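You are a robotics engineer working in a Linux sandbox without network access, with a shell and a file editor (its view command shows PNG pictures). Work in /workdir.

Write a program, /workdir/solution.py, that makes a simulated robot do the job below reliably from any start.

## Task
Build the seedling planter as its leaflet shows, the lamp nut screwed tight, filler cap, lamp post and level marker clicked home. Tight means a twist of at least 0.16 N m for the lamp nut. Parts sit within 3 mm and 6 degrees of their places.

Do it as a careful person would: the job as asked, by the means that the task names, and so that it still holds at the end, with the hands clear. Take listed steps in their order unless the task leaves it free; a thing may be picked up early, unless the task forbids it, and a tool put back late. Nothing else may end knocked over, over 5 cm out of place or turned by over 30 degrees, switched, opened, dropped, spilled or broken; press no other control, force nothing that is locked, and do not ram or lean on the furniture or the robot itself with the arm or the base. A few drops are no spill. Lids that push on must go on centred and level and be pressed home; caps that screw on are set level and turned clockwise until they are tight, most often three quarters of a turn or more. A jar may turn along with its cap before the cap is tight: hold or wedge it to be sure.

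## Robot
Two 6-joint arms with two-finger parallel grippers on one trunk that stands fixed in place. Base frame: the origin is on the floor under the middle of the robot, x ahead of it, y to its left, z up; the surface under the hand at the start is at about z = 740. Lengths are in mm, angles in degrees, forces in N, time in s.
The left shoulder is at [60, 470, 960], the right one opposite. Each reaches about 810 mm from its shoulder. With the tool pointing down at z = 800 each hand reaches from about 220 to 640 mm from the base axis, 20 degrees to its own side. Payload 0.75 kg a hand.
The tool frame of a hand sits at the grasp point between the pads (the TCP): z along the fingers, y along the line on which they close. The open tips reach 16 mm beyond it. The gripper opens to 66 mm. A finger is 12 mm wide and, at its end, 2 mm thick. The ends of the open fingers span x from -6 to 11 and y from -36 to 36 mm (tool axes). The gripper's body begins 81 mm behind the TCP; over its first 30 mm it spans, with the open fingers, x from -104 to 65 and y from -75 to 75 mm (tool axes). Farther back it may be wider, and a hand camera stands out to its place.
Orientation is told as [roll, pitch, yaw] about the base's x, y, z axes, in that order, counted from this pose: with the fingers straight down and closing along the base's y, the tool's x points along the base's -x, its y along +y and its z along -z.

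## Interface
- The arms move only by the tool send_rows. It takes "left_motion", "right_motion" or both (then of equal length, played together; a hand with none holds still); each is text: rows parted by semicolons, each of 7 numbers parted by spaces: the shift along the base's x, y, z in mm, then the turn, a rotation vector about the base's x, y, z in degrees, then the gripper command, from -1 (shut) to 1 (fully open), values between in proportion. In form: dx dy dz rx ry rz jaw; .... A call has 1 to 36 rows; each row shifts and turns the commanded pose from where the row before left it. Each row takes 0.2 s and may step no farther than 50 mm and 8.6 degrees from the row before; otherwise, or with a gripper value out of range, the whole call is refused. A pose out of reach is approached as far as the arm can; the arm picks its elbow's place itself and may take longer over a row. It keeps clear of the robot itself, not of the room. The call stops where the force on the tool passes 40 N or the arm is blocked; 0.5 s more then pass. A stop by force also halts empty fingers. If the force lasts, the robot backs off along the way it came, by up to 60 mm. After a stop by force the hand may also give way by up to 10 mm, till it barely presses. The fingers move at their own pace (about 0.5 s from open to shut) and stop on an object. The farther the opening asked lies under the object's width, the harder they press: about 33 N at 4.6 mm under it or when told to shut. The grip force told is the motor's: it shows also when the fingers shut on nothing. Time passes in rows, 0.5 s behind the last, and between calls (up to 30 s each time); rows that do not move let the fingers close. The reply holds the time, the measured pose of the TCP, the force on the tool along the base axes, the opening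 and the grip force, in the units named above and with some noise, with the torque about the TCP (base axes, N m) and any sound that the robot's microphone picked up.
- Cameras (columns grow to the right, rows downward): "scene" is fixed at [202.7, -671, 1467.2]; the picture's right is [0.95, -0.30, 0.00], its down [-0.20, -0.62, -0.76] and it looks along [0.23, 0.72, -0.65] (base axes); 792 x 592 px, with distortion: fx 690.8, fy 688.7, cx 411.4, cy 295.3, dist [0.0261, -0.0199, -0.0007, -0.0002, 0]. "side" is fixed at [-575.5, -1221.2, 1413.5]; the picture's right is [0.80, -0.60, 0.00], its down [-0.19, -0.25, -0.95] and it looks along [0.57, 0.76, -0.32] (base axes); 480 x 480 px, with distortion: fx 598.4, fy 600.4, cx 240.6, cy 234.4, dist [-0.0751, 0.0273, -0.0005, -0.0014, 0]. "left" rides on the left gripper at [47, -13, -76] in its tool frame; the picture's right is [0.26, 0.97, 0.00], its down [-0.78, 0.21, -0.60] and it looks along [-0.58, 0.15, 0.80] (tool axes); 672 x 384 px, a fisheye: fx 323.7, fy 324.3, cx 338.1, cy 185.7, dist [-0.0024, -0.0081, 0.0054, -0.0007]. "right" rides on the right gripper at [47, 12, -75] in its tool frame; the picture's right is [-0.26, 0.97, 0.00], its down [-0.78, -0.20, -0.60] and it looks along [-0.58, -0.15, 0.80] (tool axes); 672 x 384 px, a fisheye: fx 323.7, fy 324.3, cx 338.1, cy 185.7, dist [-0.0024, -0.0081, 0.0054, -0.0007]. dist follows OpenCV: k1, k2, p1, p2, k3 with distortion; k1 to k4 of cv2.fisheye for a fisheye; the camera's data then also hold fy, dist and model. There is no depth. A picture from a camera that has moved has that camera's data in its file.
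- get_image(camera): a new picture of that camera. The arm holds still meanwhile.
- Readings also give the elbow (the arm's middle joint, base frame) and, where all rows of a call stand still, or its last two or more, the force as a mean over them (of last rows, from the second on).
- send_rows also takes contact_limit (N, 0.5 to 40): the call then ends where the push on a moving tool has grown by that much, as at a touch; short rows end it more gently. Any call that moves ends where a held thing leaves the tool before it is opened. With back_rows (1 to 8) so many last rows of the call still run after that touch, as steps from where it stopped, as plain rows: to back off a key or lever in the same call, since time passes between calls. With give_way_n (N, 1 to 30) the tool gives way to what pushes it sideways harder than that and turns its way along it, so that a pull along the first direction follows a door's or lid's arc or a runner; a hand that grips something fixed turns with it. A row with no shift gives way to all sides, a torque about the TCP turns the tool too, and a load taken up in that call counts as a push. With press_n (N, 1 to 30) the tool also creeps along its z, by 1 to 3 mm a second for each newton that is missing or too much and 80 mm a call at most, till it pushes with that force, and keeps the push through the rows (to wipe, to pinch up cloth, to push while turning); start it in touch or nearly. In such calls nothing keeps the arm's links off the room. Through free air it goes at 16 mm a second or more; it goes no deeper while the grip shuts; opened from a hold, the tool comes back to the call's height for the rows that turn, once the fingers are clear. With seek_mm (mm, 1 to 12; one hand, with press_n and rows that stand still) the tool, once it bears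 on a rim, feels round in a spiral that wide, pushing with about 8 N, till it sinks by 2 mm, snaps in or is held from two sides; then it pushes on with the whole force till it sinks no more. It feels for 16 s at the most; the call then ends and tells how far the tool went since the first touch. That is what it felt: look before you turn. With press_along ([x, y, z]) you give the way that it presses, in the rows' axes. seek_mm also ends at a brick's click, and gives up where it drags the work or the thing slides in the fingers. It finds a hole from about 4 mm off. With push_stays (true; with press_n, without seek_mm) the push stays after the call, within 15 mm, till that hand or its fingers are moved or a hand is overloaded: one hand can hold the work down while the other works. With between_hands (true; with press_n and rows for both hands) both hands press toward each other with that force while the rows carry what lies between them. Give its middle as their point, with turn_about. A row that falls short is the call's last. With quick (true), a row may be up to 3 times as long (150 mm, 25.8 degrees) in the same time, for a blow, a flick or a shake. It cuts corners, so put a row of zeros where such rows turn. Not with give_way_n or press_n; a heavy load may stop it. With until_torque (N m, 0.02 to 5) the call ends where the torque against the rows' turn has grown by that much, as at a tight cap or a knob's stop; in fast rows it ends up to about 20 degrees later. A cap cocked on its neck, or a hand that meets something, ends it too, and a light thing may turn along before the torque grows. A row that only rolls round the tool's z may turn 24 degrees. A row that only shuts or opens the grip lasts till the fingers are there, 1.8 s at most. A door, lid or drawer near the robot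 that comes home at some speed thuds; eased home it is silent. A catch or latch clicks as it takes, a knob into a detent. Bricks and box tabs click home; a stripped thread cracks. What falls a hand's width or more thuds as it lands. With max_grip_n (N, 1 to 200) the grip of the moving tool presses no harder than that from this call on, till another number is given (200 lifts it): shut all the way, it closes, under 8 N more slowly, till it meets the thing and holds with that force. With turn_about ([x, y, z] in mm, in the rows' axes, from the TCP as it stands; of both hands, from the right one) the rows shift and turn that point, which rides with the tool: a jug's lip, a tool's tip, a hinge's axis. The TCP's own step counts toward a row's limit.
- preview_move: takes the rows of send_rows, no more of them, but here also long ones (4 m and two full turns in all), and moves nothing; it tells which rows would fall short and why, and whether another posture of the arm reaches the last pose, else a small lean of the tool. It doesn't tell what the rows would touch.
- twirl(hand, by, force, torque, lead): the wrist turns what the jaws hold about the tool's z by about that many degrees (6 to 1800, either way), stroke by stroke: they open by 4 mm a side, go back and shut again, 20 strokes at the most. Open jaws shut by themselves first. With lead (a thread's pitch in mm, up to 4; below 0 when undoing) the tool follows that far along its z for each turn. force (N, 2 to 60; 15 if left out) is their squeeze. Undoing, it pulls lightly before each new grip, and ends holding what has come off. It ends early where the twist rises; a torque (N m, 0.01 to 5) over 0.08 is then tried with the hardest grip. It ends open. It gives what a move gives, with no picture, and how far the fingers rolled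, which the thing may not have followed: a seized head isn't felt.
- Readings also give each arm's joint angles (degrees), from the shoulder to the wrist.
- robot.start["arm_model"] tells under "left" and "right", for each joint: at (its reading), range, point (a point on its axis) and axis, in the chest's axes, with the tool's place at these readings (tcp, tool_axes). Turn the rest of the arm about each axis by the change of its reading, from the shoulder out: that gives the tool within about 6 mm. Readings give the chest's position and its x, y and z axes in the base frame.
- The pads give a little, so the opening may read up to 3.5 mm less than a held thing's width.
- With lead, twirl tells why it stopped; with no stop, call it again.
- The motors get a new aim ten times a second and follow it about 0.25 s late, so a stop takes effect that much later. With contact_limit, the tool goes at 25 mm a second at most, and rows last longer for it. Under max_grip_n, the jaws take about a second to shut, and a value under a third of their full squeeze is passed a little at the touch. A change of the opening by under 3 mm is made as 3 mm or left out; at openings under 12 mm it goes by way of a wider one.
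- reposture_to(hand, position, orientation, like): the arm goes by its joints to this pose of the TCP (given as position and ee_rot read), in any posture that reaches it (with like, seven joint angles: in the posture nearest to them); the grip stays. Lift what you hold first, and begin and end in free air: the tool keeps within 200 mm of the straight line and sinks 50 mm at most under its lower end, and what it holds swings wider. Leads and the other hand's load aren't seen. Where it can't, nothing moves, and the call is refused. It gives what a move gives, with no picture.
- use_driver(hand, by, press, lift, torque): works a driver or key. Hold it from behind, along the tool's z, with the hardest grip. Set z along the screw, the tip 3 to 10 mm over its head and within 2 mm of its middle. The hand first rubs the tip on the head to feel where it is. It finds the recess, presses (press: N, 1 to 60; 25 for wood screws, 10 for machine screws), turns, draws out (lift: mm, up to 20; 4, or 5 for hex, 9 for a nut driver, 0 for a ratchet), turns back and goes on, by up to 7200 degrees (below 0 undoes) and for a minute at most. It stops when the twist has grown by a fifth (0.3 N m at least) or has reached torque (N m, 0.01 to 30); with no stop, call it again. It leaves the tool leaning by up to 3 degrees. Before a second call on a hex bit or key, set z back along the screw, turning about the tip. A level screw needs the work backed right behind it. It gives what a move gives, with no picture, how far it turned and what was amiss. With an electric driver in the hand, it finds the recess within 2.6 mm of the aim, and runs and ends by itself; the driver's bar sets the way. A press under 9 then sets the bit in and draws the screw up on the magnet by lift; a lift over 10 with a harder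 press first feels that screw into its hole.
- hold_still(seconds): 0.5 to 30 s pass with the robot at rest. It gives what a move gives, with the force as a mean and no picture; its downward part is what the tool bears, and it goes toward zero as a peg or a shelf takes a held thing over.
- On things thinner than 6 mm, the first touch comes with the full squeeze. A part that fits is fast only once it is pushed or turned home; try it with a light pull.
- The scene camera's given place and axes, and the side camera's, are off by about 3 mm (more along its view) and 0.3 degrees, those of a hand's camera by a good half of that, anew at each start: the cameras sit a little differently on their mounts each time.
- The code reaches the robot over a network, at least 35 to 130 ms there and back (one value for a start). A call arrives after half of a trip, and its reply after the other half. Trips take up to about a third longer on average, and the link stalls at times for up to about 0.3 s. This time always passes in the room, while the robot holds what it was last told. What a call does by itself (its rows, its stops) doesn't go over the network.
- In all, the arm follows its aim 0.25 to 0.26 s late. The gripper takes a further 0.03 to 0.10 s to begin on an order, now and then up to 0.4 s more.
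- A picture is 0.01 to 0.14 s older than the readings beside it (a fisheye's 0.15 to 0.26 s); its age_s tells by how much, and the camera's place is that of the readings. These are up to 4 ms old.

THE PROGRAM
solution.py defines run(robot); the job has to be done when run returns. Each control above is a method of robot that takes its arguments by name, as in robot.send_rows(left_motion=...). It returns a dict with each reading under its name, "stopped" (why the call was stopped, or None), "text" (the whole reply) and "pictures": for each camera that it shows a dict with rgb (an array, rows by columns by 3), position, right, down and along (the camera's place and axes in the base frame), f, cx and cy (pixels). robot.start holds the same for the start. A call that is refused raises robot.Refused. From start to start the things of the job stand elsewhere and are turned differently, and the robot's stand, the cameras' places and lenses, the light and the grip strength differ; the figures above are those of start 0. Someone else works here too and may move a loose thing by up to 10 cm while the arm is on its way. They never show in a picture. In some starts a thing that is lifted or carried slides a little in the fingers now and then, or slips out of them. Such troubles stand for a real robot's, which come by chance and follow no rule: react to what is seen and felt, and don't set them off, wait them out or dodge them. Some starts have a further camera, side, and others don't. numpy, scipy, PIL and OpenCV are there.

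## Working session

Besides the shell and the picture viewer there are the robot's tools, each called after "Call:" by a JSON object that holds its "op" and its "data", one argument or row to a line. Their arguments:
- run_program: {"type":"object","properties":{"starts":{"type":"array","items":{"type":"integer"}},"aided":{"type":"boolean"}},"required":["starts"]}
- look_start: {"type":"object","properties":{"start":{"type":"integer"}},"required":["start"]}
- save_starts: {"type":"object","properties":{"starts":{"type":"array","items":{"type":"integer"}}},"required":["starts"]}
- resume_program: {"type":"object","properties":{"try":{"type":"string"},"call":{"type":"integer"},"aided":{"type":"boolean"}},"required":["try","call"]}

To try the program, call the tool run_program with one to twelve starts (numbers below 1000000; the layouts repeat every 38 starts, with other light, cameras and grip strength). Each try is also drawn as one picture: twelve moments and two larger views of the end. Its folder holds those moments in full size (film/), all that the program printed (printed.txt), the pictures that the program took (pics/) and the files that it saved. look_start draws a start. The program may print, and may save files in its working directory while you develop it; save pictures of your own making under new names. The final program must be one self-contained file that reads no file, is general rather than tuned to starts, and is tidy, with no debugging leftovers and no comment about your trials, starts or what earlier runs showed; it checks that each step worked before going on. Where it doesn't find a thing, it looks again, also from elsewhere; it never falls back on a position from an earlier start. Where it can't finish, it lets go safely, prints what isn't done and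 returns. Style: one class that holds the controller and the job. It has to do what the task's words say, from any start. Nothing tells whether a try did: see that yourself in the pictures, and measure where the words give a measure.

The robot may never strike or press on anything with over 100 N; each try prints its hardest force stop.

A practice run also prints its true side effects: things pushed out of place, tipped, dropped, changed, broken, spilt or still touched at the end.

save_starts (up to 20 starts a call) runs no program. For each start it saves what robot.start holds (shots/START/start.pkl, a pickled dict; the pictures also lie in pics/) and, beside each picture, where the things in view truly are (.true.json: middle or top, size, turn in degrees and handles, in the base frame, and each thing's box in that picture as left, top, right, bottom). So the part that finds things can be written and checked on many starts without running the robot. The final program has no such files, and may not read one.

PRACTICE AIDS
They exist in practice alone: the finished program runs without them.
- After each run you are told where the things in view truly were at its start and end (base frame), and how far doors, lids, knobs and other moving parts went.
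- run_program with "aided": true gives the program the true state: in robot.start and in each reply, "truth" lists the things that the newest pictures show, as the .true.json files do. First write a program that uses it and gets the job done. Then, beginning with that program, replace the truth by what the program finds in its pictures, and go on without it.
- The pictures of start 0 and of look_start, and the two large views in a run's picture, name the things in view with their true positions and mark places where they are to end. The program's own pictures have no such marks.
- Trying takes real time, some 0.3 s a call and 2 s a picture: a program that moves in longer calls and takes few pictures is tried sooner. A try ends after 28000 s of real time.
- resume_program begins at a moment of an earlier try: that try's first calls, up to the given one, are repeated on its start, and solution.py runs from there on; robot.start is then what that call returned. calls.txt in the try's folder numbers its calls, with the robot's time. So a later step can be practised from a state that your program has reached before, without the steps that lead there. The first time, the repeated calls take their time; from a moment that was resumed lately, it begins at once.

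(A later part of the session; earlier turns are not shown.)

```bash
cd /workdir && cat src/1_geo.py src/2_eye.py
```

```text
"""Builds the seedling planter with two soft arms and their hand cameras.

Models of the parts are fitted to the edges in the hand cameras' pictures. One Kalman filter holds the
parts' poses and the errors of the arms' readings. The arms are driven in joint space, ahead of their
friction. Lengths are in mm; angles are in radians, but yaw and tilt are in degrees.
"""
import itertools
import math
from types import SimpleNamespace as Bag

import cv2
import numpy as np
from scipy.linalg import block_diag
from scipy.spatial.transform import Rotation

TABLE = 740.0
DEGREE = math.pi / 180
UP = np.array([0.0, 0.0, 1.0])
QUADRANTS = np.array([(-1, -1), (-1, 1), (1, -1), (1, 1)])


# ---------------------------------------------------------------- poses

def skew(v):
    return np.array([[0, -v[2], v[1]], [v[2], 0, -v[0]], [-v[1], v[0], 0]])


def turn(v):
    """Rotation matrix of a rotation vector."""
    return cv2.Rodrigues(np.array(v, float))[0]


def frame(p=(0, 0, 0), R=None):
    T = np.eye(4)
    T[:3, 3] = p
    if R is not None:
        T[:3, :3] = R
    return T


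def upright(x, y, z=TABLE, yaw=0.0):
    return frame((x, y, z), turn((0, 0, yaw * DEGREE)))


def nudge(v):
    """The pose of a shift and a rotation vector."""
    return frame(v[:3], turn(v[3:]))


def inverse(T):
    return frame(-T[:3, :3].T @ T[:3, 3], T[:3, :3].T)


def difference(A, B):
    """The nudge that leads from pose A to pose B, in A's axes."""
    T = inverse(A) @ B
    return np.r_[T[:3, 3], Rotation.from_matrix(T[:3, :3]).as_rotvec()]


def adjoint(T):
    """Carries a small nudge from T's frame to its parent's."""
    A = np.zeros((6, 6))
    A[:3, :3] = A[3:, 3:] = T[:3, :3]
    A[:3, 3:] = skew(T[:3, 3]) @ T[:3, :3]
    return A


def apply(T, P):
    return np.asarray(P, float) @ T[:3, :3].T + T[:3, 3]


def norm(v):
    return np.linalg.norm(v, axis=-1)


def unit(v):
    return v / (norm(v)[..., None] + 1e-12)


def yaw_of(T):
    return math.atan2(T[1, 0], T[0, 0]) / DEGREE


def lean_of(T):
    """The angle between a pose's z and its parent's, in degrees."""
    return math.acos(np.clip(T[2, 2], -1, 1)) / DEGREE


def wrap(angle, period=360.0):
    return (angle + period / 2) % period - period / 2


def pointing(yaw, tilt):
    """The tool's orientation, its fingers swung from straight down toward yaw by tilt."""
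    return frame(R=turn((0, 0, yaw * DEGREE)) @ turn((0, (180 - tilt) * DEGREE, 0)))


# ---------------------------------------------------------------- shapes

# Per colour: log brightness, log red/blue and log greenness, each against the table top; then their spreads.
COLOURS = ['table', 'white', 'black', 'brown', 'blue', 'red', 'green', 'clear', 'wood', 'steel']
TINTS = np.array([(-0.1, 0, 0), (0.25, 0.24, -0.015), (-1.15, 0.08, -0.01), (-0.8, 0.6, -0.01), (-0.4, -0.85, 0.07),
                  (-0.4, 1.25, -0.45), (-0.3, -0.03, 0.19), (-0.05, 0.11, 0.012), (-0.2, 0.9, 0.05),
                  (-0.15, 0.08, -0.01)])
SPREADS = np.array([(0.3, 0.032, 0.018), (0.3, 0.05, 0.022), (0.35, 0.09, 0.05), (0.35, 0.15, 0.045), (0.35, 0.3, 0.08),
                    (0.4, 0.35, 0.2), (0.4, 0.08, 0.07), (0.25, 0.035, 0.02), (0.35, 0.2, 0.06), (0.3, 0.04, 0.02)])
TO_TINT = np.array([(1 / 3, 1 / 3, 1 / 3), (1, 0, -1), (-0.5, 1, -0.5)], np.float32)


def lathe(colour, profile, at=(0, 0), core=(0, 0)):
    """A body, or with colour None a hollow: a rising profile of (radius, height, bevel) swept round a rectangle."""
    profile = np.array([(*row, 0)[:3] for row in profile], float)
    at, core = np.array(at, float), np.array(core, float)
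    half = core + profile[:, 0].max()
    return Bag(colour=colour, profile=profile, at=at, core=core,
               lo=np.r_[at - half, profile[0, 1]], hi=np.r_[at + half, profile[-1, 1]])


def rod(colour, radius, z, at=(0, 0), bevel=0.0):
    return lathe(colour, [(radius, z[0]), (radius, z[1], bevel)], at)


def block(colour, half, z, at=(0, 0), bevel=0.0):
    corner = max(bevel, 0.2)
    return lathe(colour, [(corner, z[0], bevel), (corner, z[1], bevel)], at, np.subtract(half, corner))


def filled(parts, P):
    """For each point the number (from 1) of the part that it lies in, else 0."""
    out = np.zeros(P.shape[:-1], int)
    x, y, z = P[..., 0], P[..., 1], P[..., 2]
    for i, part in enumerate(parts):
        lo, hi = part.lo, part.hi
        hit = (z > lo[2]) & (z < hi[2]) & (x > lo[0]) & (x < hi[0]) & (y > lo[1]) & (y < hi[1])
        off = np.maximum(abs(np.c_[x[hit], y[hit]] - part.at) - part.core, 0)
        hit[hit] = np.hypot(*off.T) < np.interp(z[hit], part.profile[:, 1], part.profile[:, 0])
        out[hit] = i + 1 if part.colour else 0
    return out


def distance(parts, P):
    """About how far each point lies outside the parts; hollows are open upward."""
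    out = np.full(len(P), np.inf)
    for part in parts:
        off = abs(P[:, :2] - part.at) - part.core
        side = np.hypot(*np.maximum(off, 0).T) + np.minimum(off.max(1), 0) - part.profile[:, 0].max()
        below = part.lo[2] - P[:, 2]
        if part.colour:
            end = np.maximum(below, P[:, 2] - part.hi[2])
            out = np.minimum(out, np.hypot(np.maximum(side, 0), np.maximum(end, 0)) + np.clip(side, end, None).clip(None, 0))
        else:
            out = np.maximum(out, -np.maximum(side, below))
    return out


def ring(part, radius):
    """Points round a part at that radius from its core, and their outward directions."""
    t = np.linspace(0, 2 * np.pi, int(np.clip(radius * 2.5, 16, 44)) * (radius > 2.5), endpoint=False) + 0.05
    out = [np.c_[np.cos(t), np.sin(t)]]
    points = [np.sign(out[0]) * part.core]
    for a, b in ((0, 1), (1, 0)):
        n = int(min(part.core[b] / 1.2, 12 + part.core[b] / 5))
        along = np.outer((np.arange(n) * 2 + 1 - n) / max(n, 1), np.eye(2)[b] * part.core)
        for side in (-1, 1):
            out.append(np.tile(np.eye(2)[a] * side, (n, 1)))
            points.append(out[-1] * part.core + along)
    out = np.vstack(out)
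    return part.at + np.vstack(points) + radius * out, out


def shape(*parts):
    """A thing's model: its parts, those of their edges that lie on its surface, and their flanks."""
    edges, flanks = [], []
    for i, part in enumerate(parts):
        rz = part.profile[:, :2]
        steps = np.diff(np.vstack([[-1, rz[0, 1]], rz, [-1, rz[-1, 1]]]), axis=0)
        faces = unit(np.c_[steps[:, 1], -steps[:, 0]])
        for k, (radius, z, bevel) in enumerate(part.profile):
            P, out = ring(part, radius)
            one = np.ones((len(P), 1))
            if faces[k] @ faces[k + 1] < 0.75:
                edges.append(np.c_[P, z * one, out * faces[k, 0], one * faces[k, 1],
                                   out * faces[k + 1, 0], one * faces[k + 1, 1], bevel * one])
            if k and part.colour and steps[k, 1] > 4:
                free = rz[k - 1, 1] + part.profile[k - 1, 2], z - bevel
                n = int(min((free[1] - free[0]) / 2.2, 30)) + 1
                for height in np.linspace(*free, 2 * n + 1)[1::2]:
                    for corner in np.unique(QUADRANTS * np.sign(part.core), axis=0):
                        flanks.append([*(part.at + corner * part.core), np.interp(height, rz[:, 1], rz[:, 0]), height,
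                                       *faces[k], *corner, i])
    E = np.vstack(edges)
    around = QUADRANTS[:, :1] * E[:, None, 3:6] + QUADRANTS[:, 1:] * E[:, None, 6:9]
    inside = filled(parts, E[:, None, :3] + 0.3 * around)
    colours = np.array([0] + [COLOURS.index(p.colour or 'table') for p in parts])
    count = (inside > 0).sum(1)
    seam = (count == 3) & np.array([len(set(c)) > 2 for c in colours[inside]])
    keep = (count == 1) | seam
    E, inside, seam = E[keep], inside[keep], seam[keep]
    signs = np.where(seam[:, None], QUADRANTS[inside.argmin(1)], -QUADRANTS[inside.argmax(1)])
    lo, hi = np.min([p.lo for p in parts], 0), np.max([p.hi for p in parts], 0)
    return Bag(parts=parts, colours=colours, lo=lo, hi=hi, middle=(lo + hi) / 2, size=norm(hi - lo) / 2,
               P=E[:, :3], n1=E[:, 3:6] * signs[:, :1], n2=E[:, 6:9] * signs[:, 1:], bevel=E[:, 9] * ~seam, seam=seam,
               part=inside.max(1), flanks=np.tile(flanks, (2, 1)))


def contour(model, eye):
    """The model's edges as seen from eye (in its own frame), hidden ones included."""
    view = unit(eye - model.P)
    a, b = (model.n1 * view).sum(1), (model.n2 * view).sum(1)
    outline = (a * b < 0) & ~model.seam
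    across = unit(np.cross(np.cross(model.n1, model.n2), view))
    middle = unit(model.n1 + model.n2)
    across *= np.where((across * middle).sum(1) < 0, -1, 1)[:, None]
    bulge = np.where(outline[:, None], across, middle)
    P = model.P + model.bevel[:, None] * (bulge - model.n1 - model.n2)
    x, y, r, z, nr, nz, cx, cy, part = model.flanks.T
    cos = (r + nz / nr * (z - eye[2])) / (np.hypot(eye[0] - x, eye[1] - y) + 1e-6)
    t = np.arctan2(eye[1] - y, eye[0] - x) + np.arccos(np.clip(cos, -1, 1)) * np.repeat([-1, 1], len(x) // 2)
    c, s = np.cos(t), np.sin(t)
    normal = np.c_[nr * c, nr * s, nz]
    crease = (np.minimum(a, b) > 0.06) & (model.bevel < 1.6)
    return Bag(P=np.vstack([P, np.c_[x + r * c, y + r * s, z]]), across=np.vstack([across, normal]),
               lift=np.vstack([0.6 * bulge + 0.5 * model.bevel[:, None] * middle, 0.6 * normal]),
               outline=np.r_[outline, np.ones(len(x), bool)], part=np.r_[model.part, part.astype(int) + 1],
               seen=np.r_[outline | crease, (abs(cos) < 0.97) & (c * cx >= 0) & (s * cy >= 0)])


def pierced(model, A, B):
    """For the lines from the points A to B: the first part of the model that each meets (from 1), else 0."""
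    d = B - A + 1e-9
    t0, t1 = (model.lo - A) / d, (model.hi - A) / d
    near = np.clip(np.minimum(t0, t1).max(1), 0, 1)
    far = np.clip(np.maximum(t0, t1).min(1), 0, 1)
    hit = np.flatnonzero(far > near)
    out = np.zeros(len(A), int)
    if len(hit):
        n = int(np.clip(model.size, 20, 56))
        t = near[hit, None] + (far - near)[hit, None] * ((np.arange(n) + 0.5) / n) ** 1.3
        inside = filled(model.parts, A[hit, None] + t[..., None] * d[hit, None])
        out[hit] = inside[np.arange(len(hit)), (inside > 0).argmax(1)]
    return out


# ---------------------------------------------------------------- pictures

MOUNT = frame((47.23, -12.4, -75.65), Rotation.from_matrix(
    [[0.256, -0.7758, -0.5767], [0.9667, 0.2054, 0.1527], [0, -0.5966, 0.8025]]).as_matrix())
MOUNTS = {'left': MOUNT, 'right': np.diag([1, -1, 1, 1.0]) @ MOUNT @ np.diag([-1, 1, 1, 1.0])}
# A finger in the tool's frame, y counted outward from its pad: two convex hulls, and three sharp edges.
FINGER_HULLS = [np.array([(-1.2, 0, 16), (9, 0, 16.3), (-1.2, 2.4, 16), (8.5, 2.4, 16), (-28, 7.5, -60), (22, 6, -47),
                          (21.5, 26, -45), (-28, 26, -60), (22, 6, -66), (22, 26, -66)]),
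                np.array([(x, y, z) for y in (4.5, 25.5)
                          for x, z in ((22, -43), (29, -46), (32, -51), (31, -57), (24, -61), (22, -72), (0, -66))])]
FINGER_EDGES = [((-2.39, 0.32, 12.6), (-20.83, 5.38, -39), 30), ((9.28, 3.83, 12.5), (16.47, 18.31, -22.5), 24),
                ((7.8, 0.13, 16.23), (1.2, 0, 15.97), 8)]


def project(pic, P):
    """Pixels of points given in the fisheye camera's frame."""
    k = pic.dist
    r = np.hypot(P[..., 0], P[..., 1]) + 1e-9
    t = np.minimum(np.arctan2(r, P[..., 2]), 1.6)
    t2 = t * t
    bent = t * (1 + t2 * (k[0] + t2 * (k[1] + t2 * (k[2] + t2 * k[3]))))
    return P[..., :2] * (bent / r)[..., None] * pic.focal + pic.centre


def rays(pic, uv):
    """Unit rays of pixels, in the camera's frame."""
    m = (uv - pic.centre) / pic.focal
    for _ in range(3):
        t = norm(m)[:, None] + 1e-9
        P = np.c_[m * np.sin(t) / t, np.cos(t)]
        m = m + (uv - project(pic, P)) / pic.focal
    return P


def pixels(pic, uv):
    """Rows and columns of the nearest pixels."""
    height, width = pic.free.shape
    return (uv[..., 1] + 0.5).astype(int).clip(0, height - 1), (uv[..., 0] + 0.5).astype(int).clip(0, width - 1)


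def picture(data, mount, gap):
    """A hand camera's reply, with the pixels that neither the fingers nor the lens's rim hide."""
    rgb = np.asarray(data['rgb']) + np.float32(3)
    pic = Bag(rgb=rgb, focal=np.array([data['f'], data['fy']]), centre=np.array([data['cx'], data['cy']]),
              dist=np.array(data['dist']))
    rows, columns = np.indices(rgb.shape[:2])
    mask = (np.hypot(columns - pic.centre[0], rows - pic.centre[1]) > 345).astype(np.uint8)
    mask[[0, -1]] = mask[:, [0, -1]] = 1
    t = np.linspace(0, 1, 7)[:, None, None, None]
    for side in (1, -1):
        for hull in FINGER_HULLS:
            P = apply(inverse(mount), (hull + [0, gap / 2, 0]) * [1, side, 1])
            lines = project(pic, P[:, None] + t * (P - P[:, None])).round().astype(np.int32)
            for a, b, c in itertools.combinations(range(len(P)), 3):
                cv2.fillPoly(mask, [np.vstack([lines[:, a, b], lines[:, b, c], lines[:, c, a]])], 1)
    pic.free = cv2.dilate(mask, np.ones((7, 7), np.uint8)) == 0
    return pic


def table_colour(pic, about, reach):
    """Log brightness, redness and greenness of the lit table top, sought within reach of about; None if little is seen."""
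    tint = np.log(cv2.GaussianBlur(pic.rgb, (0, 0), 1.5)[pic.free][::3]) @ TO_TINT.T
    tint = tint[(abs(tint[:, 1] - about[1]) < reach) & (abs(tint[:, 2] - about[2]) < 0.06) & (tint[:, 0] > 3.9)]
    if len(tint) < 2500:
        return None
    counts, bins = np.histogram(tint[:, 1], 45, (-0.55, -0.1))
    tint = tint[abs(tint[:, 1] - bins[np.convolve(counts, np.ones(5), 'same').argmax()] - 0.005) < 0.04]
    return np.median(tint[tint[:, 0] >= np.median(tint[:, 0])], 0) if len(tint) else None


def develop(pic, table):
    """Adds the picture's colours, balanced on the table top, and each pixel's chance of being each colour."""
    rgb = pic.rgb / np.float32(np.exp(np.linalg.solve(TO_TINT, table)))
    pic.linear = cv2.GaussianBlur(rgb, (0, 0), 0.7) @ TO_TINT.T
    tint = cv2.split(np.log(cv2.GaussianBlur(rgb, (0, 0), 1.1)) @ TO_TINT.T)
    odds = np.zeros((len(COLOURS), *pic.free.shape), np.float32)
    for i in range(len(COLOURS) - 1):
        miss = sum(((layer - float(m)) / float(s)) ** 2 for layer, m, s in zip(tint, TINTS[i], SPREADS[i]))
        odds[i] = 1 / float(SPREADS[i].prod()) / np.square(np.square(1 + miss / 10) * (1 + miss / 10))
    pic.chance = odds / (odds.sum(0) + 0.5)


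def visible_edges(pic, model, pose, others=()):
    """The seen edges of a model at pose (camera's frame) and the colours on both sides; others are (model, pose)."""
    eye = inverse(pose)[:3, 3]
    c = contour(model, eye)
    uv = project(pic, apply(pose, c.P))
    start = c.P + c.lift
    bare = np.flatnonzero(c.seen)
    bare = bare[pierced(model, start[bare], eye) == 0]
    i = bare[pic.free[pixels(pic, uv[bare])]]
    end = start + 300 * unit(c.P - eye)
    behind = np.zeros(len(start), int)
    for other, place in others:
        there = inverse(place) @ pose
        i = i[pierced(other, apply(there, start[i]), apply(there, eye)) == 0]
        hit = other.colours[pierced(other, apply(there, start[i]), apply(there, end[i]))]
        behind[i] = np.where(hit > 0, hit, behind[i])
    hit = model.colours[pierced(model, start[i], end[i])]
    inner, outer = model.colours[c.part[i]], np.where(hit > 0, hit, behind[i])
    return placed(pic, pose, Bag(P=c.P[i], across=c.across[i], inner=inner, outer=outer, outline=c.outline[i],
                                 border=c.outline[i] & (inner != outer), share=len(i) / max(len(bare), 1)))


def placed(pic, pose, edges):
    """Gives edges their pixels and normals at pose, and how far each moves along its normal with a nudge of the pose."""
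    P, across = apply(pose, edges.P), edges.across @ pose[:3, :3].T
    edges.uv = project(pic, P)
    slope = (project(pic, P[:, None] + 0.01 * np.eye(3)) - edges.uv[:, None]) / 0.01
    along = np.einsum('nij,ni->nj', slope, np.cross(across, P))
    normal = unit(np.c_[-along[:, 1], along[:, 0]])
    edges.normal = normal * np.sign(np.einsum('nij,ni,nj->n', slope, across, normal))[:, None]
    moves = np.einsum('nij,nj->ni', slope, edges.normal) @ pose[:3, :3]
    edges.moves = np.c_[moves, np.cross(edges.P, moves)]
    return edges


def find_edges(pic, edges, reach):
    """How far along its normal each edge truly lies (pixels), and how clear it is (0 to 1)."""
    steps = np.arange(-reach - 1.5, reach + 1.6, 0.5)
    side = np.c_[-edges.normal[:, 1], edges.normal[:, 0]][:, None]
    spots = edges.uv[:, None] + steps[:, None] * edges.normal[:, None]
    line = sum(cv2.remap(pic.linear, (spots + k * side).astype(np.float32), None, cv2.INTER_LINEAR,
                         borderMode=cv2.BORDER_REPLICATE) for k in (-1.2, 0, 1.2)) / 3
    drop = line[:, :-4] - line[:, 4:]
    light = np.exp(TINTS[:, :1])
    colours = np.c_[light, light * TINTS[:, 1:]]
    key = unit((colours[edges.inner] - colours[edges.outer]) * [0.12, 0.6, 1]) * [0.3, 0.8, 1]
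    plain = ~edges.border | (edges.inner == COLOURS.index('steel'))
    strength = np.where(plain[:, None], 0.25 * abs(drop[..., 0]), (drop * key[:, None]).sum(2))
    a, b, c = strength[:, :-2], strength[:, 1:-1], strength[:, 2:]
    score = ((b >= a) & (b > c)) * np.clip(b, 0, 0.06) * np.exp(-0.5 * (steps[3:-3] / (0.6 * reach)) ** 2)
    rows, best = np.arange(len(score)), score.argmax(1)
    a, b, c = a[rows, best], b[rows, best], c[rows, best]
    offset = steps[3:-3][best] + 0.25 * np.clip((a - c) / (a - 2 * b + c - 1e-9), -1, 1)
    return offset, (score[rows, best] > 0) * np.clip((b - 0.008) / 0.04, 0, 1) * np.where(plain, 0.5, 1)


def contrast(pic, edges, shifts, depth):
    """For each shift (pixels): how well the borders part their own colour from the rest, from -1 to 1."""
    i = np.flatnonzero(edges.border & (edges.inner != COLOURS.index('steel')))
    i = i[::len(i) // 90 + 1]
    inside, outside = (pixels(pic, edges.uv[i] + shifts[:, None] + k * depth * edges.normal[i]) for k in (-1, 1))
    step = pic.chance[(edges.inner[i], *inside)] - pic.chance[(edges.inner[i], *outside)]
    return (step * pic.free[inside] * pic.free[outside]).sum(1) / max(len(i), 1)


def fit(pic, model, pose, spread, others=()):
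    """Fits a model to the picture from pose (camera's frame), whose nudge has the covariance spread.

    Gives the pose found, what the picture alone tells about a nudge of it, and how well it fits; None if out of view.
    """
    edges = visible_edges(pic, model, pose, others)
    if edges.border.sum() < 10:
        return None
    doubt = 3 * np.sqrt(((edges.moves @ spread) * edges.moves).sum(1).max())
    move = np.zeros(6)
    if doubt > 4:
        steps = np.linspace(-1, 1, 2 * int(min(doubt, 18)) + 1) * min(doubt, 70)
        shifts = np.stack(np.meshgrid(steps, steps), -1).reshape(-1, 2)
        score = contrast(pic, edges, shifts, 1 + steps[1] - steps[0]) - 0.15 * (norm(shifts) / doubt) ** 2
        weighted = edges.moves.T * 5 / len(edges.P)
        move = spread @ np.linalg.solve(np.eye(6) + weighted @ edges.moves @ spread,
                                        weighted @ edges.normal @ shifts[score.argmax()])
    first = min(doubt, 4 + 40 * model.size / norm(apply(pose, model.middle)), 14)
    for k, reach in enumerate([r for r in (14, 10, 7, 5) if r <= first] + [4, 3, 2, 2]):
        found = pose @ nudge(move)
        if doubt > 4 and (k == 0 or reach == 3):
            edges = visible_edges(pic, model, found, others)
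            if edges.border.sum() < 10:
                return None
        offset, clear = find_edges(pic, placed(pic, found, edges), reach)
        weight = clear / (1 + (3 * offset / reach) ** 2) ** 2 / max(0.5, reach / 3) ** 2
        # The last column lets the whole outline swell, as blur and errors of the model make it seem to.
        swell = edges.outline * (0.25 + 0.1 * norm(edges.moves[:, :3]))
        moves = np.c_[edges.moves, swell]
        sums = (moves.T * weight) @ np.c_[moves, offset]
        sums = sums[:6] - np.outer(sums[:6, 6], sums[6]) / (sums[6, 6] + 1)
        weights, pull = sums[:, :6], sums[:, 7]
        move = spread @ np.linalg.solve(np.eye(6) + weights @ spread, pull + weights @ move)
    close = abs(offset) < 0.8 + 0.25 * norm(edges.moves[:, :3])
    return Bag(pose=found, weights=weights, pull=pull, edges=edges, count=edges.border.sum(), share=edges.share,
               support=(close & (clear > 0.1))[edges.border].mean(), contrast=contrast(pic, edges, np.zeros((1, 2)), 2.5)[0])


def fit_mount(pic, mount, gap):
    """The camera's true pose on the tool, from the open fingers' edges in its picture."""
    P = np.vstack([np.linspace(a, b, n) for a, b, n in FINGER_EDGES])
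    along = np.vstack([np.tile(np.subtract(b, a), (n, 1)) for a, b, n in FINGER_EDGES])
    P, along, out = (np.vstack([v, v * [1, -1, 1]]) for v in (P + [0, gap / 2, 0], along, P - [4, 2, 0]))
    across = np.cross(along, P - mount[:3, 3])
    black = np.full(len(P), COLOURS.index('black'))
    edges = Bag(P=P, across=unit(across * (across * out).sum(1)[:, None]), inner=black, outer=0 * black, border=black > 0)
    prior = np.diag(np.array([1.5, 1.5, 1.8, 0.002, 0.002, 0.002]) ** -2.0)
    move = np.zeros(6)
    for reach in (16, 14, 10, 6, 4, 3, 2, 2):
        found = mount @ nudge(move)
        offset, clear = find_edges(pic, placed(pic, inverse(found), edges), reach)
        moves = -edges.moves @ adjoint(found)
        weighted = moves.T * clear / (1 + (2 * offset / reach) ** 2) ** 2 / max(0.7, reach / 4) ** 2
        move = move + np.linalg.solve(weighted @ moves + prior, weighted @ offset - prior @ move)
    return mount @ nudge(move)


def patches(pic, camera, chance, height, cell, swell):
    """The likely pixels, cast onto a level plane: the middles of the cells of each connected patch."""
    rows, columns = np.nonzero(cv2.blur(chance, (3, 3))[::2, ::2] > 0.55)
    sight = rays(pic, 2.0 * np.c_[columns, rows]) @ camera[:3, :3].T
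    sight = sight[sight[:, 2] < -0.3]
    spots = camera[:2, 3] + sight[:, :2] * ((height - camera[2, 3]) / sight[:, 2:])
    grid = np.zeros((np.ptp(WORK_AREA, axis=0) // cell + 1).astype(int), np.uint8)
    grid[tuple(((spots[within(spots, WORK_AREA)] - WORK_AREA[0]) // cell).astype(int).T)] = 1
    count, labels = cv2.connectedComponents(cv2.dilate(grid, np.ones((2 * swell + 1,) * 2, np.uint8)))
    return [(np.argwhere(labels == k) + 0.5) * cell + WORK_AREA[0] for k in range(1, count)
            if 0.15 < grid[labels == k].sum() / 100]


def guesses(pic, camera, model, rests, unknown):
    """Poses on the table, the likeliest first, at which the model's outline would bound its colours among unknown."""
    body = model.parts[0]
    seed, size = (body.lo + body.hi) / 2, norm(body.hi - body.lo) / 2
    cell = np.clip(size / 10, 2, 9)
    own = pic.chance[np.unique(model.colours)[1:]].sum(0)
    found = []
    for spots in patches(pic, camera, pic.chance[model.colours[1]] * unknown, apply(rests[0], seed)[2], cell, 2):
        spots = spots[::len(spots) // 900 + 1]
        for rest in rests:
            shifts = np.c_[spots - apply(rest, seed)[:2], np.zeros(len(spots))]
            eye = apply(inverse(rest), camera[:3, 3] - np.median(shifts, 0))
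            c = contour(model, eye)
            i = np.flatnonzero(c.outline & c.seen & (model.colours[c.part] != COLOURS.index('steel')))
            i = i[::len(i) // 90 + 1]
            start, sight = c.P[i] + c.lift[i], 300 * unit(c.P[i] - eye)
            i = i[pierced(model, start, start - sight) + pierced(model, start, start + sight) == 0]
            inside, outside = (pixels(pic, project(pic, apply(inverse(camera), shifts[:, None] + apply(rest, P))))
                               for P in (c.P[i] - cell * c.across[i], c.P[i] + cell * c.across[i]))
            step = np.where(pic.free[inside] & pic.free[outside], own[inside] * unknown[inside] - own[outside], 0.15)
            score = step.sum(1) / max(len(i), 1)
            found += [(score[k], frame(shifts[k]) @ rest) for k in np.argsort(-score)[:40] if score[k] > 0.3]
    poses = []
    for _, pose in sorted(found, key=lambda entry: -entry[0]):
        if all(norm(apply(pose, seed) - apply(p, seed)) > size or np.trace(p[:3, :3].T @ pose[:3, :3]) < 0.9 for p in poses):
            poses.append(pose)
    return poses[:6]


def within(P, area):
    return ((P[..., :2] > area[0]) & (P[..., :2] < area[1])).all(-1)
```

```bash
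cd /workdir && cat src/3_models.py
```

```text
# ---------------------------------------------------------------- the kit

WORK_AREA = np.array([(235, -490), (860, 650)])
HOLES = [(x, -22) for x in (-105, -35, 35, 105)]
STEM, NECK, FENCE, SOCKET = (105, 30), (-105, 30), (-45, 28.2), (0, 78.2)


def kind(parts, grips, fold=24, count=1, drop=0):
    """A kind of part. It looks the same fold times in a turn; its grips are (pinch point, yaw or None, width)."""
    return Bag(model=shape(*parts), grips=grips, fold=fold, count=count, drop=drop)


POST = [block('steel', (7.95, 7.95), (5, 174.7)), block('black', (11.7, 11.7), (149.7, 155)), rod('steel', 2.7, (174, 188))]
HOLDER = [block('wood', (21.7, 21.7), (0, 30))]
KINDS = {
    'trough': kind([lathe('green', [(10.1, 0, 4.5), (10.7, 62, 2.4)], core=(134.1, 49.1)),
                    block('green', (17.7, 19.5), (0, 62), (0, 76.5)),
                    lathe(None, [(5.7, 5), (5.7, 62, 2.4)], core=(134.1, 49.1)), block(None, (8.3, 8.3), (20, 62), SOCKET),
                    block('black', (19.15, 15.1), (5, 12.5), FENCE), block(None, (17.95, 13.9), (5, 12.5), FENCE),
                    rod('black', 17.6, (5, 16), STEM), rod(None, 16.5, (5, 16), STEM)],
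                   [((x, -57.3, 48), 0, 5) for x in (-70, -35, 0, 35, 70)], fold=1),
    'deck': kind([block('white', (145, 59.2), (7, 10.5)), block('white', (26, 6), (8, 33.5), (0, 19.8), 1.5),
                  rod('white', 13.3, (9, 22.7), NECK), rod(None, 10.2, (7, 22.7), NECK), rod(None, 5.2, (7, 10.5), STEM),
                  *[rod(None, 17.4, (7, 10.5), at) for at in HOLES]], [((0, 19.8, 20), 0, 12)], fold=1),
    'head': kind([block('white', (11, 40), (0, 18.3), (0, -50)), block('white', (13.9, 13.9), (0, 22.3)),
                  block(None, (8.3, 8.3), (0, 22.3)), block('white', (124.8, 23), (0, 18.3), (0, -100), 3.8)],
                 [((0, -64, 9), 90, 22)], fold=1),
    'post': kind(HOLDER + POST, [((0, 0, 164), 0, 16), ((0, 0, 164), 90, 16)], fold=4),
    'pump': kind([block('black', (17, 13), (0, 24.6), bevel=1.5), rod('blue', 6.9, (24.6, 50), bevel=1)],
                 [((0, 0, 37), None, 14)], fold=2),
    'pot': kind([lathe('black', [(14, 0), (17.2, 32)]), rod('black', 20.1, (32, 41), bevel=0.3),
                 lathe(None, [(12, 3), (14.7, 41)])], [((0, 0, 37), None, 40)], count=4, drop=4),
    'plug': kind([lathe('brown', [(11.5, 0), (14.6, 50)])], [((0, 0, 43), None, 29)], count=4, drop=5),
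    'dome': kind([lathe('clear', [(23.2, 0), (21.3, 40.5, 9)])], [((0, 0, 22), None, 45)], count=4),
    'float': kind([rod('white', 15, (0, 18.5), bevel=1), rod('white', 4.1, (18.5, 85), bevel=1)], [((0, 0, 68), None, 8)]),
    'cap': kind([rod('blue', 16.2, (0, 15.7), bevel=1)], [((0, 0, 9.5), None, 32)]),
    'nut': kind([lathe('black', [(14.7, 0, 2), (14.7, 16.5, 0.5)])], [((0, 0, 10), None, 29)]),
    'marker': kind([rod('red', 7.5, (0, 14), bevel=1)], [((0, 0, 9), None, 15)]),
}
BARE_POST, EMPTY_HOLDER = shape(*POST), shape(*HOLDER)
# Kept clear of: the robot's stand, the wall, and the part of the table to the right of the kit.
SURROUNDINGS = [(shape(block('black', half, (0, height))), upright(*at)) for at, half, height in (
    ((50, 0), (160, 700), 95), ((550, 760), (500, 100), 600), ((600, -680), (400, 200), 45))]
LEAFLET = shape(block('white', (120, 225), (0, 90), (120, 0)), block('white', (100, 225), (0, 330), (140, 0)))
WORKPLACE = upright(392, 20, yaw=180)


# ---------------------------------------------------------------- an arm

UPPER_ARM, FOREARM, WRIST = np.array([59.6, 0, 300]), 300.0, 199.8
FLANGE = np.array([[0, 0, 1], [0, 1, 0], [-1, 0, 0.0]])
LIMITS = np.array([(-160, -98, -64, -168, 12, -170), (160, 66, 82, 168, 120, 170)]) * DEGREE
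COMPLIANCE = np.array([0.27, 0.43, 0.3, 2.0, 0.9, 1.0]) * DEGREE / 1000
FRICTION = np.array([0.13, 1.1, 0.5, 0.2, 0.22, 0.18]) * DEGREE
LOCAL_LAG = np.array([0.04, 0.12, 0.12, 0.08, 0.1, 0.06]) * DEGREE


def forward(shoulder, q):
    """The tool's pose at the joint angles q, and a point on each joint's axis with its direction."""
    upper = turn((0, 0, q[0])) @ turn((0, q[1], 0))
    fore = upper @ turn((0, q[2], 0)) @ turn((q[3], 0, 0))
    hand = fore @ turn((0, q[4], 0)) @ turn((q[5], 0, 0))
    elbow = shoulder + upper @ UPPER_ARM
    wrist = elbow + FOREARM * fore[:, 0]
    return (frame(wrist + WRIST * hand[:, 0], hand @ FLANGE), np.array([shoulder, shoulder, elbow, wrist, wrist, wrist]),
            np.array([UP, upper[:, 1], upper[:, 1], fore[:, 0], fore[:, 1], hand[:, 0]]))


def backward(shoulder, tool):
    """The joint angles of a tool's pose, elbow up; a stretched arm if it is out of reach."""
    x, y, z = tool[:3, 3] - WRIST * tool[:3, 2] - shoulder
    span, upper = math.hypot(x, y, z), math.hypot(*UPPER_ARM)
    bend = math.acos(max(-1, min(1, (span ** 2 - upper ** 2 - FOREARM ** 2) / (2 * upper * FOREARM))))
    rise = math.atan2(z, math.hypot(x, y)) + math.atan2(FOREARM * math.sin(bend), upper + FOREARM * math.cos(bend))
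    crank, swing = math.atan2(UPPER_ARM[2], UPPER_ARM[0]), math.atan2(y, x)
    M = turn((0, rise - bend, 0)) @ turn((0, 0, -swing)) @ tool[:3, :3] @ FLANGE.T
    return np.array([swing, crank - rise, bend - crank, math.atan2(M[1, 0], -M[2, 0]),
                     math.acos(max(-1, min(1, M[0, 0]))), math.atan2(M[0, 1], M[0, 2])])


def torques(points, axes, at, force):
    """The joints' torques (N mm) from a force at a point of the tool."""
    return (axes * np.cross(at - points, force)).sum(1)


def weight_on_joints(shoulder, q):
    """About what the arm's own weight puts on each joint, in N m."""
    tool, points, axes = forward(shoulder, q)
    masses = [(tool[:3, 3] - 110 * tool[:3, 2], 6), (points[3], 3), (points[2], 2)]
    return sum(torques(points, axes, at, -0.008 * UP) * (np.arange(6) < joints) for at, joints in masses)


def lattice(x, y, z, radius):
    """Balls of a radius at all combinations of these coordinates."""
    return np.array([(*p, radius) for p in itertools.product(x, y, z)], float)


def hand_balls(opening):
    """Balls (x, y, z, radius) in the tool's frame that stand for the hand with its cameras."""
    finger = [lattice(np.linspace(*x, 3), y, [z], radius) for x, y, z, radius in (
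        ((-1, 9), (0, 2.4), 16, 0), ((-4, 10.5), (0.8, 5.7), 8, 0.5), ((-7, 12), (1.6, 9), 0, 1),
        ((-11, 15), (2.6, 13), -10, 1), ((-15, 18), (3.5, 17), -20, 1.5), ((-21, 22), (6, 15, 23.5), -35, 2),
        ((-26, 30), (8, 17, 25), -50, 3), ((-20, 20), (30, 40), -59, 4))]
    finger = np.vstack(finger) + [0, opening / 2, 0, 0]
    return np.vstack([finger, finger * [1, -1, 1, 1], lattice((-18, 0, 18), np.linspace(-71, 71, 11), [-89], 8),
                      lattice((28, 45, 62), (-18, 0, 18), (-75, -90), 10),
                      lattice((-35, -55, -75, -96), (-15, 15), (-108, -134), 12),
                      lattice([0], [0], (-125, -150, -175, -200), 42)])


def grasp(point, yaw, tilt):
    """The tool's pose in a thing's frame when it pinches that point."""
    return frame(point) @ pointing(yaw, tilt) @ frame(-PINCH)


def lifted(T, rise):
    return frame((0, 0, rise)) @ T


def backed(tool, way):
    return tool @ frame((0, 0, -way))


def awkwardness(tool):
    """A cost for a tilted tool, and for a camera that looks at the fingertips from low down."""
    sight = tool[:3, :3] @ unit(PINCH - MOUNT[:3, 3] * [1, 0, 1])
    return ((180 - lean_of(tool)) / 35) ** 2 + (max(math.acos(-sight[2]) / DEGREE - 42, 0) / 20) ** 2


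def straight(start, goal):
    way = difference(start, goal)
    return [start @ nudge(way * share) for share in np.linspace(0, 1, int(norm(way[:3]) / 12) + 2)]


def paced(shoulder, path):
    """The rows along a path of joint angles: slow at both ends, and within a row's limits between."""
    tools = [forward(shoulder, q)[0] for q in path]
    steps = np.array([difference(a, b) for a, b in zip(tools, tools[1:])])
    way = np.r_[0, np.cumsum(np.maximum(norm(steps[:, :3]), 310 * norm(steps[:, 3:])) + 1e-6)]
    marks = [0]
    while marks[-1] < way[-1]:
        marks.append(marks[-1] + min(42, 10 + 0.8 * marks[-1], 2.5 + 0.5 * (way[-1] - marks[-1])))
    return np.array([np.interp(marks[1:], way, joint) for joint in path.T]).T


PINCH = np.array([4, 0, 11.0])
TILTS = (0, 10, -10, 20, -20, 30, -30, 38, -38, 45, -45, 52, -52)
HOVER, PICK_SPARE, PLACE_SPARE = 50, 18, 9
# What the arm's error model leaves over, and the least error of a fit.
LOCAL_ERROR = np.array([0.6, 0.6, 0.6, 0.12 * DEGREE, 0.12 * DEGREE, 0.12 * DEGREE])
FIT_ERROR = np.array([0.15, 0.15, 0.2, 0.15 * DEGREE, 0.15 * DEGREE, 0.1 * DEGREE])


SURVEY = [[(450, 90), (570, 70), (540, 280), (690, 430), (430, 450)], [(450, -40), (570, -30), (540, -210), (690, -320), (420, -330)]]
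SEARCH_SPOTS = [(x, y) for y in (60, 260, 480, -140, -340) for x in (340, 520, 700)]
```

```bash
cd /workdir && cat src/4_class.py
```

```text
class Trouble(Exception):
    """A step did not work."""


class Builder:
    """The controller and the job."""

    def __init__(self, robot):
        self.robot = robot
        self.x, self.P = np.zeros(0), np.zeros((0, 0))
        self.hands = [self.new_hand(name) for name in MOUNTS]
        self.things = [Bag(name=name, kind=kind, model=kind.model, slot=self.new_states(np.zeros(6)), parent=None,
                           base=None, known=False, seen=False, done=False)
                       for name, kind in KINDS.items() for _ in range(kind.count)]
        self.fixtures = list(SURROUNDINGS)
        self.floor = 960
        self.read(robot.start)
        for hand in self.hands:
            self.reckon_aim(hand)
            hand.looked = hand.q

    def new_hand(self, name):
        """An arm's state. Its errors are: joint offsets, their sag under weight, the base's shift, and a local rest."""
        start = self.robot.start
        points = np.add(start['arm_model'][name]['point'], start['chest position'])
        errors = np.r_[np.array([0.5, 1, 1, 1.5, 3, 2.5]) * DEGREE, np.array([0, 0.06, 0.06, 0.3, 0.3, 0]) * DEGREE,
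                       7, 5, 4, LOCAL_ERROR]
        return Bag(name=name, shoulder=np.r_[points[0, :2], points[1, 2]], slot=self.new_states(errors),
                   mount=MOUNTS[name], tables=[], opening=66.0, held=None, out=True, side=np.zeros(6),
                   lag=np.r_[-300 * COMPLIANCE, FRICTION, np.zeros(13)],
                   lag_doubt=np.diag(np.r_[120 * COMPLIANCE, 0.3 * FRICTION, LOCAL_LAG, np.zeros(7)] ** 2))

    def all(self, name):
        return [thing for thing in self.things if thing.name == name]

    def the(self, name):
        return self.all(name)[0]

    # ------------------------------------------------------------ driving

    def read(self, reply):
        for hand in self.hands:
            R = Rotation.from_euler('xyz', reply[hand.name + '_ee_rot'], degrees=True).as_matrix() * [-1, 1, -1]
            hand.q = backward(hand.shoulder, frame(reply[hand.name + '_position'], R))
            hand.gap = reply[hand.name + '_finger_gap']

    def lag_terms(self, hand, q, side):
        """What the joints trail their aims by, term by term: the arm's weight, friction, a local rest, and the load."""
        tool, points, axes = forward(hand.shoulder, q)
        load = COMPLIANCE * torques(points, axes, tool[:3, 3], UP)
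        return np.c_[np.diag(weight_on_joints(hand.shoulder, q)), np.diag(side), np.eye(6), load, np.zeros((6, 6))]

    def aim_for(self, hand, q, side):
        return q + self.lag_terms(hand, q, side) @ hand.lag

    def reckon_aim(self, hand):
        """Takes the commanded pose from the readings, as is needed whenever the robot itself has set it."""
        hand.aim = forward(hand.shoulder, self.aim_for(hand, hand.q, np.zeros(6)))[0]
        hand.lag_doubt[19:] = hand.lag_doubt[:, 19:] = 0
        hand.lag_doubt[19:, 19:] = np.diag(np.repeat([7, 0.8 * DEGREE], 3) ** 2)

    def note_load(self, hand, weight):
        hand.lag[18] = weight
        hand.lag_doubt[18] = hand.lag_doubt[:, 18] = 0
        hand.lag_doubt[18, 18] = (weight / 2) ** 2

    def learn_lag(self, hand, moved, way):
        """Refines the lag's terms, and the commanded pose, by where the moved joints have come to rest."""
        kept = np.ones(25)
        kept[12:18] = math.exp(-way / 0.3 - 0.02)
        hand.lag *= kept
        hand.lag_doubt *= np.outer(kept, kept)
        hand.lag_doubt[6:18, 6:18] += np.diag(np.r_[0.06 * FRICTION, LOCAL_LAG] ** 2) * (1 - kept[12] ** 2)
        tool, points, axes = forward(hand.shoulder, hand.q)
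        by_pose = np.linalg.inv(np.c_[np.cross(axes, tool[:3, 3] - points), axes @ tool[:3, :3]].T)[moved]
        H = np.c_[self.lag_terms(hand, hand.q, hand.side)[moved, :19], -by_pose]
        noise = by_pose @ np.diag(np.repeat([0.2, 0.15 * DEGREE], 3) ** 2) @ by_pose.T + np.eye(len(H)) * (0.02 * DEGREE) ** 2
        gain = hand.lag_doubt @ H.T @ np.linalg.inv(H @ hand.lag_doubt @ H.T + noise)
        hand.lag += gain @ (backward(hand.shoulder, hand.aim) - self.aim_for(hand, hand.q, hand.side))[moved]
        hand.lag_doubt -= gain @ H @ hand.lag_doubt
        hand.aim = frame(hand.lag[19:22]) @ hand.aim @ frame(R=turn(hand.lag[22:]))
        hand.lag[19:] = 0

    def send(self, hand, aims, **options):
        """Sends the commanded pose through these joint angles. Returns whether all rows ran."""
        rows = []
        for aim in aims:
            goal = forward(hand.shoulder, aim)[0]
            step = np.r_[goal[:3, 3] - hand.aim[:3, 3], hand.aim[:3, :3] @ difference(hand.aim, goal)[3:] / DEGREE]
            n = int(max(norm(step[:3]) / 49, norm(step[3:]) / 8.5)) + 1
            rows += [' '.join('%.4f' % v for v in (*step / n, hand.opening / 33 - 1))] * n
            hand.aim = goal
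        for i in range(0, len(rows), 36):
            reply = self.robot.send_rows(**{hand.name + '_motion': ';'.join(rows[i:i + 36])}, **options)
            self.read(reply)
            if reply['stopped'] or 'out of reach' in reply['text']:
                self.reckon_aim(hand)
                return False
        return True

    def drive(self, hand, path, free=True):
        """Moves along a path of joint angles, a row each, with each joint's aim ahead of it by its lag."""
        start, at, aims = hand.q, hand.q, []
        for q in path:
            moves = abs(q - at) > 0.025 * DEGREE
            side = np.where(moves, np.sign(q - at), hand.side)
            if not aims and (side != hand.side).any():
                aims.append(self.aim_for(hand, at, side))
            hand.side, at = side, np.where(moves, q, at)
            aims.append(self.aim_for(hand, at, side))
        whole = self.send(hand, aims + aims[-1:])
        if whole and free and (at != start).any():
            self.learn_lag(hand, at != start, norm(at - start))
        return whole

    def glide(self, hand, goal, step=12.0, free=True):
        """Moves the tool straight to a true pose, step mm a row, and slower at the end."""
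        start = self.pose(hand)
        way = difference(start, goal)
        n = int(max(norm(way[:3]), 150 * norm(way[3:])) / step) + 1
        shares = np.r_[np.arange(1, n) / n, 1 - 0.3 / n, 1] if n > 1 else [1]
        return self.drive(hand, [self.joints(hand, start @ nudge(way * share)) for share in shares], free)

    def settle(self, hand, goal, point, tolerance):
        """Brings the tool to a true pose until its point is within tolerance, sideways, of where it should be."""
        for _ in range(6):
            here = self.pose(hand)
            miss = apply(goal, point) - apply(here, point)
            if norm(miss * [1, 1, 0.3]) < tolerance and norm(difference(here, goal)[3:]) < (0.3 + tolerance) * DEGREE:
                break
            self.glide(hand, goal)

    def grip(self, hand, opening):
        hand.opening = opening
        self.send(hand, [backward(hand.shoulder, hand.aim)] * 3)

    # ------------------------------------------------------------ where things are

    def new_states(self, spreads):
        n = len(self.x)
        self.x, self.P = np.r_[self.x, 0 * spreads], block_diag(self.P, np.diag(spreads ** 2))
        return slice(n, len(self.x))

    def locate(self, node):
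        """The true pose of a hand or thing, and how the filter's states nudge it in the base frame."""
        if node is None:
            return np.eye(4), np.zeros((6, len(self.x)))
        x = self.x[node.slot]
        if hasattr(node, 'shoulder'):
            sag = weight_on_joints(node.shoulder, node.q)
            T, points, axes = forward(node.shoulder + x[12:15], node.q + x[:6] + sag * x[6:12])
            T, twists = T @ nudge(x[15:]), np.c_[np.cross(points, axes), axes].T
            J = np.zeros((6, len(self.x)))
            J[:, node.slot] = np.c_[twists, twists * sag, np.eye(6, 3), adjoint(T)]
        else:
            T, J = self.locate(node.parent)
            T = T @ node.base @ nudge(x)
            J[:, node.slot] += adjoint(T)
        return T, J

    def pose(self, node):
        return self.locate(node)[0]

    def joints(self, hand, tool):
        """The readings at which the tool truly has this pose."""
        x = self.x[hand.slot]
        q = backward(hand.shoulder + x[12:15], tool @ inverse(nudge(x[15:]))) - x[:6]
        return q - weight_on_joints(hand.shoulder, q) * x[6:12]

    def put(self, thing, parent, base, spreads):
        """Notes that a thing is at base in its parent's frame, to within spreads (mm, degrees)."""
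        thing.parent, thing.base, thing.known = parent, base, True
        self.x[thing.slot] = self.P[thing.slot] = self.P[:, thing.slot] = 0
        self.loosen(thing, spreads)

    def loosen(self, thing, spreads):
        self.P[thing.slot, thing.slot] += np.diag((np.array(spreads) * [1, 1, 1, DEGREE, DEGREE, DEGREE]) ** 2)

    def relative(self, hand, thing):
        """A thing's pose in a hand camera's frame, and how the filter's states nudge it."""
        (tool, by_hand), (T, by_thing) = self.locate(hand), self.locate(thing)
        return inverse(tool @ hand.mount) @ T, adjoint(inverse(T)) @ (by_thing - by_hand)

    def absorb(self, hand, thing, found):
        """Updates the filter with a fit."""
        centred = adjoint(frame(thing.model.middle))
        floor = centred @ np.diag(FIT_ERROR ** 2) @ centred.T
        prior = self.x
        for _ in range(3):
            pose, J = self.relative(hand, thing)
            gain = self.P @ J.T @ np.linalg.inv(np.eye(6) + found.weights @ (J @ self.P @ J.T + floor))
            self.x = prior + gain @ (found.pull + found.weights @ (difference(pose, found.pose) + J @ (self.x - prior)))
        self.P = self.P - gain @ found.weights @ J @ self.P
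        self.P = (self.P + self.P.T) / 2

    # ------------------------------------------------------------ looking

    def photograph(self, hand):
        data = self.robot.get_image(camera=hand.name)['pictures'][hand.name]
        pic = picture(data, hand.mount, hand.gap)
        usual = np.median(hand.tables, 0) if hand.tables else np.array([4.8, -0.32, 0.03])
        table = table_colour(pic, usual, 0.05 if hand.tables else 0.22)
        if table is not None:
            hand.tables.append(table)
            usual = np.r_[table[0], np.median(hand.tables, 0)[1:]]
        develop(pic, usual)
        return pic

    def match(self, pic, hand, thing):
        """Fits a thing's model to a picture, from where the filter expects it."""
        pose, J = self.relative(hand, thing)
        middle = apply(pose, thing.model.middle)
        if norm(middle) > 520 + thing.model.size or middle[2] < -thing.model.size:
            return None
        others = []
        for other in self.things:
            if other.known and other is not thing:
                place = self.relative(hand, other)[0]
                there = apply(place, other.model.middle)
                if norm(unit(there) - unit(middle)) < other.model.size / norm(there) + thing.model.size / norm(middle):
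                    others.append((other.model, place))
        return fit(pic, thing.model, pose, J @ self.P @ J.T, others)

    def look(self, hand, *wanted):
        """Takes a picture, follows the wanted things and those on the table, and seeks the missing ones.

        Returns whether all wanted things were seen.
        """
        pic = self.photograph(hand)
        local = slice(hand.slot.stop - 6, hand.slot.stop)
        kept = math.exp(-norm(hand.q - hand.looked) / 0.5 - 0.02)
        hand.looked = hand.q
        self.x[local] *= kept
        self.P[local] *= kept
        self.P[:, local] *= kept
        self.P[local, local] += np.diag(LOCAL_ERROR ** 2) * (1 - kept ** 2)
        for thing in self.things:
            thing.seen = False
        lying = [t for t in self.things if t.known and t.parent is None and all(t is not w for w in wanted)]
        for thing in [t for t in wanted if t.known] + lying:
            if thing.parent is None:
                self.loosen(thing, [0.3, 0.3, 0.02, 0.01, 0.01, 0.1])
            found = self.match(pic, hand, thing)
            if found and found.support > 0.5:
                self.absorb(hand, thing, found)
                thing.seen = True
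            elif found and thing.parent is None and found.support < 0.35 and found.share > 0.6:
                thing.known = False
        for thing in self.things:
            if not thing.known:
                self.discover(pic, hand, thing)
        return all(thing.seen for thing in wanted)

    def discover(self, pic, hand, thing):
        """Seeks a thing among the pixels that no known thing explains."""
        covered = np.zeros(pic.free.shape, np.uint8)
        for other in self.things:
            if other.known:
                uv = project(pic, apply(self.relative(hand, other)[0], other.model.P)).astype(np.int32)
                for part in np.unique(other.model.part):
                    cv2.fillConvexPoly(covered, cv2.convexHull(uv[other.model.part == part]), 1)
        unknown = pic.free & (cv2.dilate(covered, np.ones((5, 5), np.uint8)) == 0)
        fold = thing.kind.fold
        yaws = [0] if fold == 24 else np.arange(0, 360 / fold, 12 if fold == 1 else 22.5)
        rests = [upright(0, 0, yaw=yaw) for yaw in yaws]
        last, best = thing.base, None
        for guess in guesses(pic, self.pose(hand) @ hand.mount, thing.model, rests, unknown):
            self.put(thing, None, guess, [8, 8, 0.3, 0.1, 0.1, 8 * (fold < 24)])
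            found = self.match(pic, hand, thing)
            if found and found.support > 0.65 and found.contrast > 0.4 and found.share > 0.5 and found.count > 20:
                if best is None or found.support + found.contrast > best[0]:
                    best = found.support + found.contrast, guess, found
        thing.known, thing.base = False, last
        if best:
            self.put(thing, None, best[1], [20, 20, 0.3, 0.1, 0.1, 15 * (fold < 24)])
            self.absorb(hand, thing, best[2])
            thing.seen = True
```

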